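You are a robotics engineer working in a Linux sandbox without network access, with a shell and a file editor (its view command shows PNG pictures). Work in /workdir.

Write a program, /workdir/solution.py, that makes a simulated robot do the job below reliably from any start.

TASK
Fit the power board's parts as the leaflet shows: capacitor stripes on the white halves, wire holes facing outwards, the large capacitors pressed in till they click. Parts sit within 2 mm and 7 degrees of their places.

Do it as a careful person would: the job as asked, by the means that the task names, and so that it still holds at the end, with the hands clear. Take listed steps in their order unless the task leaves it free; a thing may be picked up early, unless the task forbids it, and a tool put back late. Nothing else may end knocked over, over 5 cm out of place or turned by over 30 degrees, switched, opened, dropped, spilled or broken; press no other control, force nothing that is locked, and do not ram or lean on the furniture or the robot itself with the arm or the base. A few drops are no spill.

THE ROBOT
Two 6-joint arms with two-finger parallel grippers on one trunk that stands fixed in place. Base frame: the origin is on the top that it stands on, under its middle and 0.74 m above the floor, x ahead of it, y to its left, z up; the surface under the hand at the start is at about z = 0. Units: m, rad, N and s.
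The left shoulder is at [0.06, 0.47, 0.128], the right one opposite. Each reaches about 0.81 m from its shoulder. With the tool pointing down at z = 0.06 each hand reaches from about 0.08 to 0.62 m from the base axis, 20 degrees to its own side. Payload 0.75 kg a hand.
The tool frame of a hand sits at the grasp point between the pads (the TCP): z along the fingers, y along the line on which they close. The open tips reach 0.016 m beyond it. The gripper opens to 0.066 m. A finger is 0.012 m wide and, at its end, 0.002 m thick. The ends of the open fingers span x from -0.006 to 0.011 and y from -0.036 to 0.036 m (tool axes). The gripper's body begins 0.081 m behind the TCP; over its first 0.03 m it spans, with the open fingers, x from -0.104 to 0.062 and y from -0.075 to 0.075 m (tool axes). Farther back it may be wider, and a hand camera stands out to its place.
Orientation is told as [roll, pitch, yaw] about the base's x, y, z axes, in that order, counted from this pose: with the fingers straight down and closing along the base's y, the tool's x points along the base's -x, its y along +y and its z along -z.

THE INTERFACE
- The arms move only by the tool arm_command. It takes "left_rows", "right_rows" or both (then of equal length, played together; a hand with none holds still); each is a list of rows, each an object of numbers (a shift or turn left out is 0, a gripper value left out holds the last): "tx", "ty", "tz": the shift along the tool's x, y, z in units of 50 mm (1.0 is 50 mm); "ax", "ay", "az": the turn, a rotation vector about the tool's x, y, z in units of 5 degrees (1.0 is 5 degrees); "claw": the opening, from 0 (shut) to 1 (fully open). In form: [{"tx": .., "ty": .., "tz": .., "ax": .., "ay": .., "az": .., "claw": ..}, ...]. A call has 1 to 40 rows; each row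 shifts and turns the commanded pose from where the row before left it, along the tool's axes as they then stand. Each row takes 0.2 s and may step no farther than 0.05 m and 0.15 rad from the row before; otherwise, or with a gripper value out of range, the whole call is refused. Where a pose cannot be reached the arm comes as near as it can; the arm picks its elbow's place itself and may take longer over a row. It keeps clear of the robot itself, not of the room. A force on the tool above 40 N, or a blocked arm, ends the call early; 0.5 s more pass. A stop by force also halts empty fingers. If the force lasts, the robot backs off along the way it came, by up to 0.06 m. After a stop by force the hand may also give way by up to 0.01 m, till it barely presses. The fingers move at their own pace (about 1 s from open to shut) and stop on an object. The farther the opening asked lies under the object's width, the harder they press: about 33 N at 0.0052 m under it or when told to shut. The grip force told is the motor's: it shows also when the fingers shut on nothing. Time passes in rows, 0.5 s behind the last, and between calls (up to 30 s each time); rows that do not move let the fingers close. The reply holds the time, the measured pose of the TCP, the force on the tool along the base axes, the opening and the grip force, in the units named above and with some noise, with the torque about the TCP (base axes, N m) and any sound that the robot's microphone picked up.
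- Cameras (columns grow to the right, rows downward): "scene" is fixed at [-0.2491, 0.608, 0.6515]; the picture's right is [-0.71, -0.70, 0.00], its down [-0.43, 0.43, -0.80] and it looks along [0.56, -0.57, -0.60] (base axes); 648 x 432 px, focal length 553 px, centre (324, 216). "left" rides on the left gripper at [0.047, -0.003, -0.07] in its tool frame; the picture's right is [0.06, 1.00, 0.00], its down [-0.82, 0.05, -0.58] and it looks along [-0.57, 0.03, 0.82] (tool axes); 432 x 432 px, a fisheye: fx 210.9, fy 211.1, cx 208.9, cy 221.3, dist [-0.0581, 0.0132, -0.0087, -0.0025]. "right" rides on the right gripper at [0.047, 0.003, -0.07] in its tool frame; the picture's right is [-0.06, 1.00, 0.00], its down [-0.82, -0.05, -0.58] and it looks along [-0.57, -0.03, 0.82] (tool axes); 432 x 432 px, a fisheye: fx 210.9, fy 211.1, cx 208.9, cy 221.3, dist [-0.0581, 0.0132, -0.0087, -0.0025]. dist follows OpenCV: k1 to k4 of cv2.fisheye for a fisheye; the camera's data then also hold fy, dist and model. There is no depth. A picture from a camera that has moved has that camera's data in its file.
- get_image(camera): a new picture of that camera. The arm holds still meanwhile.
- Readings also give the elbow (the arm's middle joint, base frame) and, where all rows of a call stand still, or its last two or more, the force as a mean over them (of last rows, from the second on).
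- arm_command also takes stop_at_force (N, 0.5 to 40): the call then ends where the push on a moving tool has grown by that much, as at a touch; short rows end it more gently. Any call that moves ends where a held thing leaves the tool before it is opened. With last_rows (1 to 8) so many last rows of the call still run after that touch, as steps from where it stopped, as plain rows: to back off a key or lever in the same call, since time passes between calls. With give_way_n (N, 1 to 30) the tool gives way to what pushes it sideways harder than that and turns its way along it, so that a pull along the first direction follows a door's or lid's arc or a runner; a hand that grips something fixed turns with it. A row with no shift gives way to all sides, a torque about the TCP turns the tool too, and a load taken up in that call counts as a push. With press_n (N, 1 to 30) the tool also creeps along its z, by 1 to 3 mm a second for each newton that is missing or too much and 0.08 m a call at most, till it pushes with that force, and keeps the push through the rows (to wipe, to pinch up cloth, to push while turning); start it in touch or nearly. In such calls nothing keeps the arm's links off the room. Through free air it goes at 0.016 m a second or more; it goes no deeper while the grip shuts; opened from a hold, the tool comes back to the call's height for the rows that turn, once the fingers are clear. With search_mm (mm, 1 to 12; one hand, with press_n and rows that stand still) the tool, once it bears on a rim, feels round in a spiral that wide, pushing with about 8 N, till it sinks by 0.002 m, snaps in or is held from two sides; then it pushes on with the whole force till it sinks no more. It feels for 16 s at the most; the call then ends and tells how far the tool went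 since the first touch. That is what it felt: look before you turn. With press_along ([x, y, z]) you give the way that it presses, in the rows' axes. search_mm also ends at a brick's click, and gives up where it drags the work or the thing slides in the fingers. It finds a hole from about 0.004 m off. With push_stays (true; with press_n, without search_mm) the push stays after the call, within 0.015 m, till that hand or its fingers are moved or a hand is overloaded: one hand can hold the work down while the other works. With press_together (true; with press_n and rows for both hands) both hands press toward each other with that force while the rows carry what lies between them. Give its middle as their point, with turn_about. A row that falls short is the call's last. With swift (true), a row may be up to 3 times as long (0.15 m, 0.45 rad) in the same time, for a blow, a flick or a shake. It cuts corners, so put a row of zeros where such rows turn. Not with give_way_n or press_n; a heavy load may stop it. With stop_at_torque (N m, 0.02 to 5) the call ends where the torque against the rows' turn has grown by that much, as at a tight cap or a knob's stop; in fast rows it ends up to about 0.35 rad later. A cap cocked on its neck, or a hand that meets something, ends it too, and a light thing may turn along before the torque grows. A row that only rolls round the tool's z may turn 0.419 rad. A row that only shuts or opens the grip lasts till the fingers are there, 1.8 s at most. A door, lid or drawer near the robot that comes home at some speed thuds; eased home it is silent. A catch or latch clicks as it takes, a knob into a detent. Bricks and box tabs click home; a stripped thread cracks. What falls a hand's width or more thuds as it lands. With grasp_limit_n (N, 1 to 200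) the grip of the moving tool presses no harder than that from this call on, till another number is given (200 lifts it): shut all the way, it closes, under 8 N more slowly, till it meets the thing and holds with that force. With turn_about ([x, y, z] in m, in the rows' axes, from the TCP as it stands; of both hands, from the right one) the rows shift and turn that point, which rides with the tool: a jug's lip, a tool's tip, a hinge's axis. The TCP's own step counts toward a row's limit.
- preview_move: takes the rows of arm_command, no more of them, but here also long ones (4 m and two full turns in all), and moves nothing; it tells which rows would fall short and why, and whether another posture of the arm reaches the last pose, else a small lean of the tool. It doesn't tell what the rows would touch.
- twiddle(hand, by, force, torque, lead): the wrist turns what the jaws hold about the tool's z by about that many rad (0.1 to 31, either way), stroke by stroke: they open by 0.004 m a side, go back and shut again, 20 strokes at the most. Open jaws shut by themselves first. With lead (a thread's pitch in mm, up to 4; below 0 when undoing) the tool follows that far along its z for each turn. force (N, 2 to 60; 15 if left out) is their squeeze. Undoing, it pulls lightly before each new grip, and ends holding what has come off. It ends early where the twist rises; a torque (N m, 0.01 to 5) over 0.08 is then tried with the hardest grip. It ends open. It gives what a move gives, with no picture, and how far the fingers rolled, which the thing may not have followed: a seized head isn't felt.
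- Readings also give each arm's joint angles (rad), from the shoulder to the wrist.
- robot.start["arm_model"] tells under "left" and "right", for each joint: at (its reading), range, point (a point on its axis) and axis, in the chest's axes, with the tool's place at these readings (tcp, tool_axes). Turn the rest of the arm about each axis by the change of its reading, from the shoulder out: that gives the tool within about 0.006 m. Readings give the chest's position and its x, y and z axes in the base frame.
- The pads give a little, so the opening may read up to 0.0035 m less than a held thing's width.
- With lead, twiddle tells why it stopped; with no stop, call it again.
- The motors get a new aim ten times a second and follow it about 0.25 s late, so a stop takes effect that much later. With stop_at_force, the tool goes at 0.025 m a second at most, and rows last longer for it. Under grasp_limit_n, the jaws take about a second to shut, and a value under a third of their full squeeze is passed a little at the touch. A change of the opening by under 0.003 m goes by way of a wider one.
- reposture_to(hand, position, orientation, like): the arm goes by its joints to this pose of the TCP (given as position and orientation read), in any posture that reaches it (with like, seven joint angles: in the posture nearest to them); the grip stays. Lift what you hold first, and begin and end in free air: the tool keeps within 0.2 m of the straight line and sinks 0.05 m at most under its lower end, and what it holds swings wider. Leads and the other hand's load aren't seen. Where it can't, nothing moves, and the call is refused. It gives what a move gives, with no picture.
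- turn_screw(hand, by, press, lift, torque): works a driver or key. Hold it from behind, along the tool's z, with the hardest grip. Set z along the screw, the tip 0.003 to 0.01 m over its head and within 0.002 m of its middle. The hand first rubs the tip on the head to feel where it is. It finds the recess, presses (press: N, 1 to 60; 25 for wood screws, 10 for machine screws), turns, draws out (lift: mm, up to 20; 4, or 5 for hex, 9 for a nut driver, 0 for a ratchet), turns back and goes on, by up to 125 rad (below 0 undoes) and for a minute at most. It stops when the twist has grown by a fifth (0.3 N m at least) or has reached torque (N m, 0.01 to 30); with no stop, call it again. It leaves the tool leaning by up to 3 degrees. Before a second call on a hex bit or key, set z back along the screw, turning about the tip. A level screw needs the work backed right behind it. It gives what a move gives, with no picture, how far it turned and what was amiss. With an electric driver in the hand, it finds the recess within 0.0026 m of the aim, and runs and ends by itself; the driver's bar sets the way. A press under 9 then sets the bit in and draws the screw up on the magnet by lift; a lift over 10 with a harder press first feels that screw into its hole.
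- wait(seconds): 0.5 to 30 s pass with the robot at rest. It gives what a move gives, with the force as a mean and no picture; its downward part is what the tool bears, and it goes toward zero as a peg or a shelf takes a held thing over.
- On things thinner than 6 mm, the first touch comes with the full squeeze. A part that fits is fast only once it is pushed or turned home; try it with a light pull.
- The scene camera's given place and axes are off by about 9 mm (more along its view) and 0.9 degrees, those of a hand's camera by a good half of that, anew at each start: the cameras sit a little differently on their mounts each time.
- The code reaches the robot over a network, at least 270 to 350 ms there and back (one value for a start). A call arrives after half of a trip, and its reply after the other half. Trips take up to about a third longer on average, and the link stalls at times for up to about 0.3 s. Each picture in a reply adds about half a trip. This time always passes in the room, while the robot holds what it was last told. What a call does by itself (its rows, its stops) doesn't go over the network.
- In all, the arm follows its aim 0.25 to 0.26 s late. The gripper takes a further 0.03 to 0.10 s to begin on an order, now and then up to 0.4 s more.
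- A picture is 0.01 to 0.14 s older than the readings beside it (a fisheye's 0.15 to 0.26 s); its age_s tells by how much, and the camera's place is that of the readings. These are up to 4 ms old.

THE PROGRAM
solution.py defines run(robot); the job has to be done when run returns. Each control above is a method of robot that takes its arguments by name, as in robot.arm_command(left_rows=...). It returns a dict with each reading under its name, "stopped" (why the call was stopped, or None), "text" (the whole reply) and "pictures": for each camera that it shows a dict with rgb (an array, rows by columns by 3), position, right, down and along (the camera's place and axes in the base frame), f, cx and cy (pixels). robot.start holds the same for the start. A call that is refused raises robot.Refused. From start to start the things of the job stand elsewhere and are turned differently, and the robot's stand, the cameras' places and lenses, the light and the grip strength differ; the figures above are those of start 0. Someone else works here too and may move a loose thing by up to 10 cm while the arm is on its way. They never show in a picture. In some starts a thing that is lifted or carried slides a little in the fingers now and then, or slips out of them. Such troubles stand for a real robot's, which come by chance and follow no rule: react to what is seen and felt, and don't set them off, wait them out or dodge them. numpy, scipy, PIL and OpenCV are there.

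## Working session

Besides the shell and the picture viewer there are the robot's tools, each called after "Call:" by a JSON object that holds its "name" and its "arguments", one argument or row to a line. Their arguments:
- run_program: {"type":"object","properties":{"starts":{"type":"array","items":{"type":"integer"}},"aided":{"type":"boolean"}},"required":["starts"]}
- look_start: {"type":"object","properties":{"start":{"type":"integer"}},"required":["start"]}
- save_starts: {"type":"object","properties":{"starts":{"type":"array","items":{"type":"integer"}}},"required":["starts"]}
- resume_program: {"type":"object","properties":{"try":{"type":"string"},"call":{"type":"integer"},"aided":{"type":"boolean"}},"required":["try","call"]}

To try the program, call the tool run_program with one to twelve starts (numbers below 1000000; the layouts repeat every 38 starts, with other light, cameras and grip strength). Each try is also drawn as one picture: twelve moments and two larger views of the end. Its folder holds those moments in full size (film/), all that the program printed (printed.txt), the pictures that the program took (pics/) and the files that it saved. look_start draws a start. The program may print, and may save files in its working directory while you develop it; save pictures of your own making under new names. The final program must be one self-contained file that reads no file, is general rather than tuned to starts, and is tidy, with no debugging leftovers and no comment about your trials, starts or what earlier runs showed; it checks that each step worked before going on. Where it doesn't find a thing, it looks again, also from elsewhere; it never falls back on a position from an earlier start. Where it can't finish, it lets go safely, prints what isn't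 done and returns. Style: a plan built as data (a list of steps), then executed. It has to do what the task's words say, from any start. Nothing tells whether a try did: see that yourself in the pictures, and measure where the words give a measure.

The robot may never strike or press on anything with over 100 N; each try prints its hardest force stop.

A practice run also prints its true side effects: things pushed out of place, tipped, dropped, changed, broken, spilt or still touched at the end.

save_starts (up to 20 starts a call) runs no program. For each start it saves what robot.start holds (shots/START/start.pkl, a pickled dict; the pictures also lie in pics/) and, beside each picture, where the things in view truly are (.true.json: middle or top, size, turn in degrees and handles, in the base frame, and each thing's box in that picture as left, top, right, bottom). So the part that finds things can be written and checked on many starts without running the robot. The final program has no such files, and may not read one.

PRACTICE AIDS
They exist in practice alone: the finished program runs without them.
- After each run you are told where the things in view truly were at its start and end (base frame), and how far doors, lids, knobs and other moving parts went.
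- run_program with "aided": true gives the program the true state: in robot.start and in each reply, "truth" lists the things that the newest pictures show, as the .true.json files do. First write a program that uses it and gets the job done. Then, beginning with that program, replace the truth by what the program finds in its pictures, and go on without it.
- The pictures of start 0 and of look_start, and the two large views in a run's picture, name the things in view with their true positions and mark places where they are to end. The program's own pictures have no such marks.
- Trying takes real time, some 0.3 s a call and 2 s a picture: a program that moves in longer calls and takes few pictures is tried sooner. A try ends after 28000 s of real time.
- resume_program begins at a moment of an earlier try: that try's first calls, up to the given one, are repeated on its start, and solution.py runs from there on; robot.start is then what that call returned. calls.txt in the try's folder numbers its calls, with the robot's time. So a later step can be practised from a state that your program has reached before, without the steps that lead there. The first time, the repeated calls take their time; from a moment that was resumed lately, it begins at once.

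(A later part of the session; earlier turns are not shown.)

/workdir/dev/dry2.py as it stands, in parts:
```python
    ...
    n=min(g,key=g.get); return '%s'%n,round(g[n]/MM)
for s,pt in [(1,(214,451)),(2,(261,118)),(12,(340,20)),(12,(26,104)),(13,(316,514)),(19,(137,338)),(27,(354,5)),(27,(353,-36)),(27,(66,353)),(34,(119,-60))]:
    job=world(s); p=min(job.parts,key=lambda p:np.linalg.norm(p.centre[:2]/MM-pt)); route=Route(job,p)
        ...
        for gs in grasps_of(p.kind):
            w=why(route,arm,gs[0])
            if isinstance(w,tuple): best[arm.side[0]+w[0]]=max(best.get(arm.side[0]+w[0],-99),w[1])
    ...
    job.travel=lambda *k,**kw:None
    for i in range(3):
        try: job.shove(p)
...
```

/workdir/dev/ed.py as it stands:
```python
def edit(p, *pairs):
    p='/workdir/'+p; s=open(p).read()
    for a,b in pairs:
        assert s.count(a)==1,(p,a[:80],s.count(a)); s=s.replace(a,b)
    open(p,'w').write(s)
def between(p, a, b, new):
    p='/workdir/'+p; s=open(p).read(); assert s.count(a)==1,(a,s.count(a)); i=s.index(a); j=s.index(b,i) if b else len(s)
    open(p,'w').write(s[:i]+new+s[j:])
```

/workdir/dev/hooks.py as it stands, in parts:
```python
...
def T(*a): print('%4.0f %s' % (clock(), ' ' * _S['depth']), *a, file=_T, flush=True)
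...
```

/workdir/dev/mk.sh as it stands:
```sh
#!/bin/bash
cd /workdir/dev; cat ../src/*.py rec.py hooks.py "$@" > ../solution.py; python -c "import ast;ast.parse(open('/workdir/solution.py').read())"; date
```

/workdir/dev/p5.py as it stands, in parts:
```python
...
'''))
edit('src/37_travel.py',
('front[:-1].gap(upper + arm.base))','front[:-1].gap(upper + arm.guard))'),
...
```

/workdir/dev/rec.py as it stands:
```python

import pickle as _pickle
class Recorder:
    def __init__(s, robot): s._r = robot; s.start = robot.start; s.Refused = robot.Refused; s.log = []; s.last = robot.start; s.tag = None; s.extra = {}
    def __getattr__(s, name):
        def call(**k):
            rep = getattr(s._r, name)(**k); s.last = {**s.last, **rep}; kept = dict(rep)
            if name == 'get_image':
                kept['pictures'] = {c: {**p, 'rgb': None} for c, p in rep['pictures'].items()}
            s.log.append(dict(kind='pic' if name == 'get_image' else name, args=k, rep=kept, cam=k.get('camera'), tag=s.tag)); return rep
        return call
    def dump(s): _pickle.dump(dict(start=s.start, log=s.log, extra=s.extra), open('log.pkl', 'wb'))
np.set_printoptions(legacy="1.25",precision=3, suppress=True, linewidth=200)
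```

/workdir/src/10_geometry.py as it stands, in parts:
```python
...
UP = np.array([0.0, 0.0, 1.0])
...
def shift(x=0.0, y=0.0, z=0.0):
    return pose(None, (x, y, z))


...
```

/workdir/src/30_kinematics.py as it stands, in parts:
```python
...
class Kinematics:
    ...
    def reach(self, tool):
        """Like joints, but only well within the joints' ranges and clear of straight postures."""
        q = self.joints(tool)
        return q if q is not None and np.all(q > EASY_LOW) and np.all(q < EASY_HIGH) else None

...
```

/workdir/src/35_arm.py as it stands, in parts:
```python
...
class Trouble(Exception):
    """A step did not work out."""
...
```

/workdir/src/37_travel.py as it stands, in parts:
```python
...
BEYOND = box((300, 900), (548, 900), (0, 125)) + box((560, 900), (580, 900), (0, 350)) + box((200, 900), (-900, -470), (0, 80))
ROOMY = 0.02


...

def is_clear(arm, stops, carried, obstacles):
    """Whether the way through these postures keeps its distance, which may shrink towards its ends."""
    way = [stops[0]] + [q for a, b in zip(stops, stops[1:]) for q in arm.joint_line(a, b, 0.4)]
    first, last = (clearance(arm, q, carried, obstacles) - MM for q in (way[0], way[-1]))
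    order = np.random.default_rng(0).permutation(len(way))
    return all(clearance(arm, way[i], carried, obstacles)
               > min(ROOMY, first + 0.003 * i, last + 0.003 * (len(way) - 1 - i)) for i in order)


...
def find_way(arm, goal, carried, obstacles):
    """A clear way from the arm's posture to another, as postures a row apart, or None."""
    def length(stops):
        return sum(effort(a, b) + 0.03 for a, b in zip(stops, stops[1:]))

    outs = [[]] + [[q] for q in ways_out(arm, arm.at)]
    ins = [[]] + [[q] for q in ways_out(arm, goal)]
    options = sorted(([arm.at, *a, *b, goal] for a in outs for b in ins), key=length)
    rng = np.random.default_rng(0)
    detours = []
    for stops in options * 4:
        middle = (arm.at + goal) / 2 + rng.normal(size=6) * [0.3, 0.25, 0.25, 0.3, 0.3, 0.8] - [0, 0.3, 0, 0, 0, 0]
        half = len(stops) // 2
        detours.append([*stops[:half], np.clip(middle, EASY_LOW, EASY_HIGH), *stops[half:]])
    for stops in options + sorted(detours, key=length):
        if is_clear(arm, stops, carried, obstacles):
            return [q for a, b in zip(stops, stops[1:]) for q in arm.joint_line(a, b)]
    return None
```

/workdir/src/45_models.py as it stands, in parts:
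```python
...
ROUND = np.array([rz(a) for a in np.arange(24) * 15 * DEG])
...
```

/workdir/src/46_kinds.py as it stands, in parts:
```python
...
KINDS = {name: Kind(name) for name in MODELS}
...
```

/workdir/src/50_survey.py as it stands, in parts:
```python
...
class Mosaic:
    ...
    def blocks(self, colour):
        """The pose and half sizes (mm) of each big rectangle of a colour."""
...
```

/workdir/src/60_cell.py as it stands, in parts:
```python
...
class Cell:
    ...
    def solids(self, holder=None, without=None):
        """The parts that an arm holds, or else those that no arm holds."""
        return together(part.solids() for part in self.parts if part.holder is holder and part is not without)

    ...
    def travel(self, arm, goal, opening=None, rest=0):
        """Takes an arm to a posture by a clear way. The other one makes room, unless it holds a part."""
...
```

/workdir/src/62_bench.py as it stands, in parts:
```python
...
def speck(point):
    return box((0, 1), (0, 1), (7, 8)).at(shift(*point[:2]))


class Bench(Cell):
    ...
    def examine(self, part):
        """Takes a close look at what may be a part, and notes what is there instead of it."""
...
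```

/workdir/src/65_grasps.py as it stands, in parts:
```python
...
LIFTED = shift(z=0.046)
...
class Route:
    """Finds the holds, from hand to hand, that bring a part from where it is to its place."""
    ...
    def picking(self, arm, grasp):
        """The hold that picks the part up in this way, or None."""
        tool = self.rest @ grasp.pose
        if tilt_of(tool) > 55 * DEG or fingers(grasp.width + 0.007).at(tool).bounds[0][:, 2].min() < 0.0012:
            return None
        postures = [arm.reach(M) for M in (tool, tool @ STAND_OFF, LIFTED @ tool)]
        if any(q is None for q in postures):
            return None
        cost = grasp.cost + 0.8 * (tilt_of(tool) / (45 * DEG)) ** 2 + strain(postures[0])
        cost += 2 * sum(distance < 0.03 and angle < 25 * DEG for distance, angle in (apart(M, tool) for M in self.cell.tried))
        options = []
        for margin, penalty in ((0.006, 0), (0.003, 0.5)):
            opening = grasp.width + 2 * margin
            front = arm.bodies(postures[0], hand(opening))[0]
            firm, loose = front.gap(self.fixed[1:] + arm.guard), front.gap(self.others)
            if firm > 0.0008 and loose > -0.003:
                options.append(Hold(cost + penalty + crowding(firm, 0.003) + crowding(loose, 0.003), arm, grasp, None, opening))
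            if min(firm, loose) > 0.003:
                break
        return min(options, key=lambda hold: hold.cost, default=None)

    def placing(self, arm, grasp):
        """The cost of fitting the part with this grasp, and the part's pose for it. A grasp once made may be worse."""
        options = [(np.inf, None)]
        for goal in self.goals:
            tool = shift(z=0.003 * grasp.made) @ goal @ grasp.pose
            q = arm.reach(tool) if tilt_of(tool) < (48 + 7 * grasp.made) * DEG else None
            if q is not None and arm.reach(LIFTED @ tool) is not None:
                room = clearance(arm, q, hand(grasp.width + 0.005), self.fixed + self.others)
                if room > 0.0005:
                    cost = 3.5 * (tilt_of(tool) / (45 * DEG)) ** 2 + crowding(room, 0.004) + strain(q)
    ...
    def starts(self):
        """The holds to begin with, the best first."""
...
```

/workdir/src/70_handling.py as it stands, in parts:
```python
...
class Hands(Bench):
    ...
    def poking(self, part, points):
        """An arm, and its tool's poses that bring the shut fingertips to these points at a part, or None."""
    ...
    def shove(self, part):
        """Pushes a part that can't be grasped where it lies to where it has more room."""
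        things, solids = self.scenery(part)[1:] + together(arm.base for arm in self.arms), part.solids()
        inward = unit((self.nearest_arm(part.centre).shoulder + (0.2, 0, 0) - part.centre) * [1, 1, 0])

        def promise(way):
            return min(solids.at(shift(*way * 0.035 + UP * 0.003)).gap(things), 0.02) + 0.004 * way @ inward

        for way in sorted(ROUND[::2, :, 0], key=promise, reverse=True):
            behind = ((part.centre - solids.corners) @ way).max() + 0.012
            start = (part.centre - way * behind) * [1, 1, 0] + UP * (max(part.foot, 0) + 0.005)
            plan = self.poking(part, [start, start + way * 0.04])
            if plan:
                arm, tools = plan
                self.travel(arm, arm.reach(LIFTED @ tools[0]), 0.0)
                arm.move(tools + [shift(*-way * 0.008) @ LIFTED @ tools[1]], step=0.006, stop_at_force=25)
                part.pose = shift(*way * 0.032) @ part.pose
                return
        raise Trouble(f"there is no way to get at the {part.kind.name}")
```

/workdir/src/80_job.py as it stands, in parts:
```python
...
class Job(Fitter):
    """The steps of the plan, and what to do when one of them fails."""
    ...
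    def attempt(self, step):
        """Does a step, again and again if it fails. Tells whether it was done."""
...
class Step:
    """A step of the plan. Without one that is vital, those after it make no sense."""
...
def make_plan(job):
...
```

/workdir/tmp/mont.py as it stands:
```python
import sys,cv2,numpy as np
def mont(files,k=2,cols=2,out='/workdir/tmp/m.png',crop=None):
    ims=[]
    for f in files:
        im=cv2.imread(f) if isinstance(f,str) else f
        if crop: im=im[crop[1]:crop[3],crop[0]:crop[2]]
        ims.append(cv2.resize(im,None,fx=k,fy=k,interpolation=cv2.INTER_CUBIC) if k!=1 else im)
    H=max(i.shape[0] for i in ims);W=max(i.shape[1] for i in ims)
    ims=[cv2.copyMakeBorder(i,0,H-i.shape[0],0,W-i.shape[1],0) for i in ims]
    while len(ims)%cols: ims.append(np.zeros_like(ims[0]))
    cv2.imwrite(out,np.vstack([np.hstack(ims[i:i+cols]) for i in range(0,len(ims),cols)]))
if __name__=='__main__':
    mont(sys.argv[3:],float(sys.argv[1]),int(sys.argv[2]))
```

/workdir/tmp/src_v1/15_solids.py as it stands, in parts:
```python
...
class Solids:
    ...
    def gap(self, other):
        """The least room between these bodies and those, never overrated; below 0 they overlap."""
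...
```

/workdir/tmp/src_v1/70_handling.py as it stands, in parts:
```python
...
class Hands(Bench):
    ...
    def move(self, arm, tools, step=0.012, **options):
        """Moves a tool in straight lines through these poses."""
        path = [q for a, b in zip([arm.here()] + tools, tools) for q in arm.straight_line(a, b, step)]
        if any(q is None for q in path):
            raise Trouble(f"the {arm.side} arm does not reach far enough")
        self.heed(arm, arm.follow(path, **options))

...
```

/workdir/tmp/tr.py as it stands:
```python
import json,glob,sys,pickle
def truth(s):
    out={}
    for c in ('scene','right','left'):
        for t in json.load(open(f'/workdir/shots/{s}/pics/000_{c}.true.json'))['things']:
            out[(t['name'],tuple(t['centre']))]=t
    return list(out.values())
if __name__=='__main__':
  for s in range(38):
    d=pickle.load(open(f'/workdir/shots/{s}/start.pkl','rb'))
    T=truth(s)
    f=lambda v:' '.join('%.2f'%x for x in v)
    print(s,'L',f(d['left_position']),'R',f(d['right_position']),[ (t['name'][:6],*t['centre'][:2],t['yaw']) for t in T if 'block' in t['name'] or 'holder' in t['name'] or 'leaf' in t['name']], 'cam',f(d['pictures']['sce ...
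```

```bash
cd /workdir/dev; sed -i 's/w=why(route,arm,gs\[0\])/w=next(filter(None,(why(route,arm,g) for g in gs)),None)/; s/(2,(261,118)),(12,(340,20)),//; s/(27,(354,5)),(27,(353,-36)),//' dry2.py; python dry2.py; python - <<'E'
from lib import *
for s in (1,12,13,19,34):
  print(s,[(t['name'][:9],t['centre'][:2],t['yaw'],t['tilt']) for t in truth(s) if t['name'] in KINDS or 'block' in t['name']])
E
```

```text
1 screw terminal (214, 451) {'lguard': 0, 'rreach': 12} board [280.   0.] holder gap 60
    shoved to [242. 467.   6.] 9
12 screw terminal (26, 104) {'lreach': 6, 'lpost': -30, 'rreach': 3, 'rpost': -1} board [280.   0.] holder gap 60
    shoved to [ 42. 132.   6.] 0
    shoved to [ 58. 159.   6.] 6
13 screw terminal (316, 514) {'lbeyond': 0, 'rreach': 12} board [275.  30.] holder gap 60
    shoved to [284. 514.   6.] 3
19 film capacitor (137, 338) {'lguard': 0, 'rreach': 6} board [275. -70.] holder gap 60
    shoved to [153. 366.   5.] 0
    shoved to [181. 382.   5.] 0
    shoved to [197. 409.   5.] 0
27 power relay (66, 353) {'lguard': -6, 'lreach': 15, 'lothers': -23, 'rreach': 84} board [280.   0.] holder gap 60
    shoved to [ 98. 353.  18.] 0
    shoved to [130. 353.  18.] 9
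34 screw terminal (119, -60) {'lreach': 3, 'lholder': -2, 'lpost': -2, 'rholder': -2, 'rpost': -2} board [225. -70.] holder gap 20
    shoved to [119. -92.   6.] 0
    shoved to [ 119. -124.    6.] 0
    shoved to [ 119. -156.    6.] 0
1 [('buzzer', [0.464, -0.058], -176.0, 0), ('film capa', [0.225, 0.18], -68.0, 90), ('screw ter', [0.171, 0.182], 136.0, 90), ('screw ter', [0.214, 0.451], -14.0, 90), ('choke', [0.132, 0.058], 97.0, 0), ('small cap', [0.09, 0.11], 54.0, 90), ('small cap', [0.446, 0.439], 98.0, 90), ('power rel', [0.259, -0.179], 113.0, 0), ('power rel', [0.151, 0.114], 21.0, 0), ('power rel', [0.4, -0.008], 119.0, 0), ('transform', [0.394, 0.139], 140.0, 0), ('heat sink', [0.458, 0.07], 173.0, 90), ('large cap', [0.168, 0.296], 53.0, 90), ('large cap', [0.349, 0.182], -119.0, 90)]
12 [('buzzer', [0.431, -0.219], -166.0, 0), ('film capa', [0.34, 0.02], 41.0, 90), ('screw ter', [0.026, 0.104], 172.0, 90), ('screw ter', [0.408, 0.505], 156.0, 90), ('choke', [0.393, 0.092], 10.0, 0), ('small cap', [0.392, -0.025], 125.0, 90), ('small cap', [0.348, 0.141], -2.0, 90), ('power rel', [0.197, -0.22], -113.0, 90), ('power rel', [0.228, 0.184], -82.0, 0), ('power rel', [0.309, 0.302], 48.0, 0), ('transform', [0.082, 0.251], 81.0, 0), ('heat sink', [0.066, -0.185], 60.0, 90), ('large cap', [0.239, 0.473], -117.0, 90), ('large cap', [0.445, 0.374], -91.0, 90)]
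13 [('buzzer', [0.343, -0.124], 156.0, 0), ('film capa', [0.389, 0.301], -165.0, 0), ('screw ter', [0.316, 0.514], -174.0, 90), ('screw ter', [0.19, 0.254], 75.0, 90), ('choke', [0.266, 0.459], 128.0, 0), ('small cap', [0.418, -0.035], 153.0, 90), ('small cap', [0.452, 0.019], -89.0, 90), ('power rel', [0.09, 0.041], -138.0, 0), ('power rel', [0.163, 0.196], -156.0, 0), ('power rel', [0.411, 0.094], 69.0, 0), ('transform', [0.025, 0.309], -126.0, 0), ('heat sink', [0.111, -0.196], 60.0, 90), ('large cap', [0.5, 0.302], 31.0, 90), ('large cap', [0.443, 0.152], 109.0, 90), ('narrow pa', [0.325, -0.165], -90.0, 0)]
19 [('buzzer', [0.344, -0.239], -66.0, 0), ('film capa', [0.137, 0.338], -123.0, 90), ('screw ter', [0.081, 0.099], 170.0, 90), ('screw ter', [0.261, 0.331], -151.0, 90), ('choke', [0.338, 0.371], 21.0, 0), ('small cap', [0.457, -0.138], 63.0, 90), ('small cap', [0.447, 0.0], -104.0, 90), ('power rel', [0.435, -0.241], -38.0, 0), ('power rel', [0.389, -0.041], 179.0, 0), ('power rel', [0.105, 0.026], 146.0, 0), ('transform', [0.205, 0.158], -54.0, 12), ('heat sink', [0.133, -0.134], 28.0, 90), ('large cap', [0.237, 0.267], 42.0, 0), ('large cap', [0.503, 0.266], -7.0, 90)]
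34 [('buzzer', [0.397, -0.062], -120.0, 0), ('film capa', [0.071, -0.134], -21.0, 90), ('screw ter', [0.098, 0.014], -119.0, 90), ('screw ter', [0.119, -0.06], 21.0, 90), ('choke', [0.234, 0.378], 62.0, 0), ('small cap', [0.479, 0.246], 161.0, 90), ('power rel', [0.126, -0.298], -143.0, 4), ('power rel', [0.095, 0.174], 68.0, 0), ('power rel', [0.122, 0.312], 134.0, 0), ('transform', [0.398, 0.043], 169.0, 0), ('heat sink', [0.379, -0.133], -141.0, 90), ('large cap', [0.364, 0.265], -30.0, 0), ('large cap', [0.063, 0.144], -3.0, 90), ('wide part', [0.282, 0.208], -90.0, 0)]
```

```bash
cd /workdir/dev; cat > p6.py <<'E'
from ed import *
edit('src/37_travel.py',
('def is_clear(arm, stops, carried, obstacles):','def is_clear(arm, stops, carried, obstacles, room):'),
('''min(ROOMY, first + 0.003 * i, last + 0.003 * (len(way) - 1 - i)) for i in order)''',
 '''min(room, first + 0.15 * room * i, last + 0.15 * room * (len(way) - 1 - i)) for i in order)'''),
('ROOMY = 0.02\n',''),
('''    for stops in options + sorted(detours, key=length):
        if is_clear(arm, stops, carried, obstacles):''','''    for room, stops in itertools.product((0.02, 0.008), options + sorted(detours, key=length)):
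        if is_clear(arm, stops, carried, obstacles, room):'''))
between('src/70_handling.py','        for way in sorted(ROUND[::2, :, 0], key=promise, reverse=True):',None,
'''        options = []
        for way in sorted(ROUND[::2, :, 0], key=promise, reverse=True):
            behind = ((part.centre - solids.corners) @ way).max() + 0.012
            start = (part.centre - way * behind) * [1, 1, 0] + UP * (max(part.foot, 0) + 0.005)
            if plan := self.poking(part, [start, start + way * 0.045]):
                options.append((self.graspability(part, shift(*way * 0.035) @ part.pose) + 40 * promise(way), way, *plan))
        if not options:
            raise Trouble(f"there is no way to get at the {part.kind.name}")
        _, way, arm, tools = max(options, key=lambda option: option[0])
        self.travel(arm, arm.reach(LIFTED @ tools[0]), 0.0)
        arm.move(tools + [shift(*-way * 0.008) @ LIFTED @ tools[1]], step=0.006, stop_at_force=25)
        part.pose = shift(*way * 0.035) @ part.pose

    def graspability(self, part, elsewhere):
        """How many ways there would be to grasp a part in another pose, on a log scale."""
        now, part.pose = part.pose, elsewhere
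        holds = Route(self, part).starts()
        part.pose = now
        return np.log1p(len(holds))
''')
E
python p6.py; sed -i 's/range(3)/range(4)/' dry2.py; time python dry2.py; python dry.py 20 29 36
```

```text
1 screw terminal (214, 451) {'lguard': 0, 'rreach': 12} board [280.   0.] holder gap 60
    shoved to [232. 421.   6.] 12
12 screw terminal (26, 104) {'lreach': 6, 'lpost': -30, 'rreach': 3, 'rpost': -1} board [280.   0.] holder gap 60
    shoved to [ 61. 104.   6.] 9
13 screw terminal (316, 514) {'lbeyond': 0, 'rreach': 12} board [275.  30.] holder gap 60
    shoved to [316. 479.   6.] 6
19 film capacitor (137, 338) {'lguard': 0, 'rreach': 6} board [275. -70.] holder gap 60
    shoved to [137. 303.   5.] 6
27 power relay (66, 353) {'lguard': -6, 'lreach': 15, 'lothers': -23, 'rreach': 84} board [280.   0.] holder gap 60
    shoved to [101. 353.  18.] 0
    shoved to [ 71. 335.  18.] 21
34 screw terminal (119, -60) {'lreach': 3, 'lholder': -2, 'lpost': -2, 'rholder': -2, 'rpost': -2} board [225. -70.] holder gap 20
    shoved to [101. -90.   6.] 15
20 2:5 W[-46, 46]1:1 3:9 2:5 1:0 2:5 2:5 1:0 1:0 1:0 1:0 2:4 2:4 1:0 cpu 9
29 3:9 1:1 1:0 2:5 1:0 2:5 2:6 1:0 1:0 1:0 1:0 2:4 2:5 2:4 cpu 7
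36 2:5 1:1 3:9 2:4 1:0 2:6 2:5 1:0 1:0 1:0 1:0 2:5 1:0 2:4 cpu 6
real	0m10.629s
user	0m10.556s
sys	0m0.060s
```

```bash
cd /workdir/dev; cat > j2.py <<'E'

def main(r):
    job = Job(r)
    for step in make_plan(job)[:2]: job.attempt(step)
    over = lambda p: job.blocks.gap(speck(p.centre)) < 0.0
    wedged = [p for p in job.parts if p.certainty > 0.15 and over(p)]; T('wedged', *map(pdesc, wedged))
    old = job.locate
    def locate(name, wanted):
        for p in [p for p in job.parts if p.loose and p.kind.name == name and over(p)]:
            f = job.examine(p)
            if f and f.kind.name == name: return f
        return old(name, wanted)
    job.locate = locate; names = [p.kind.name for p in wedged]
    for place in job.places:
        if place.name in names:
            names.remove(place.name); job.attempt(Step(f"fit {place}", job.fit, (place,), tries=3))
    job.attempt(Step('back', job.draw_back))
E
bash mk.sh j2.py; df -h /workdir | tail -1; du -sh ../runs
```

```text
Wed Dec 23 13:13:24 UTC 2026
/dev/vda        252G  3.3G   78G   4% /
1.7G	../runs
```

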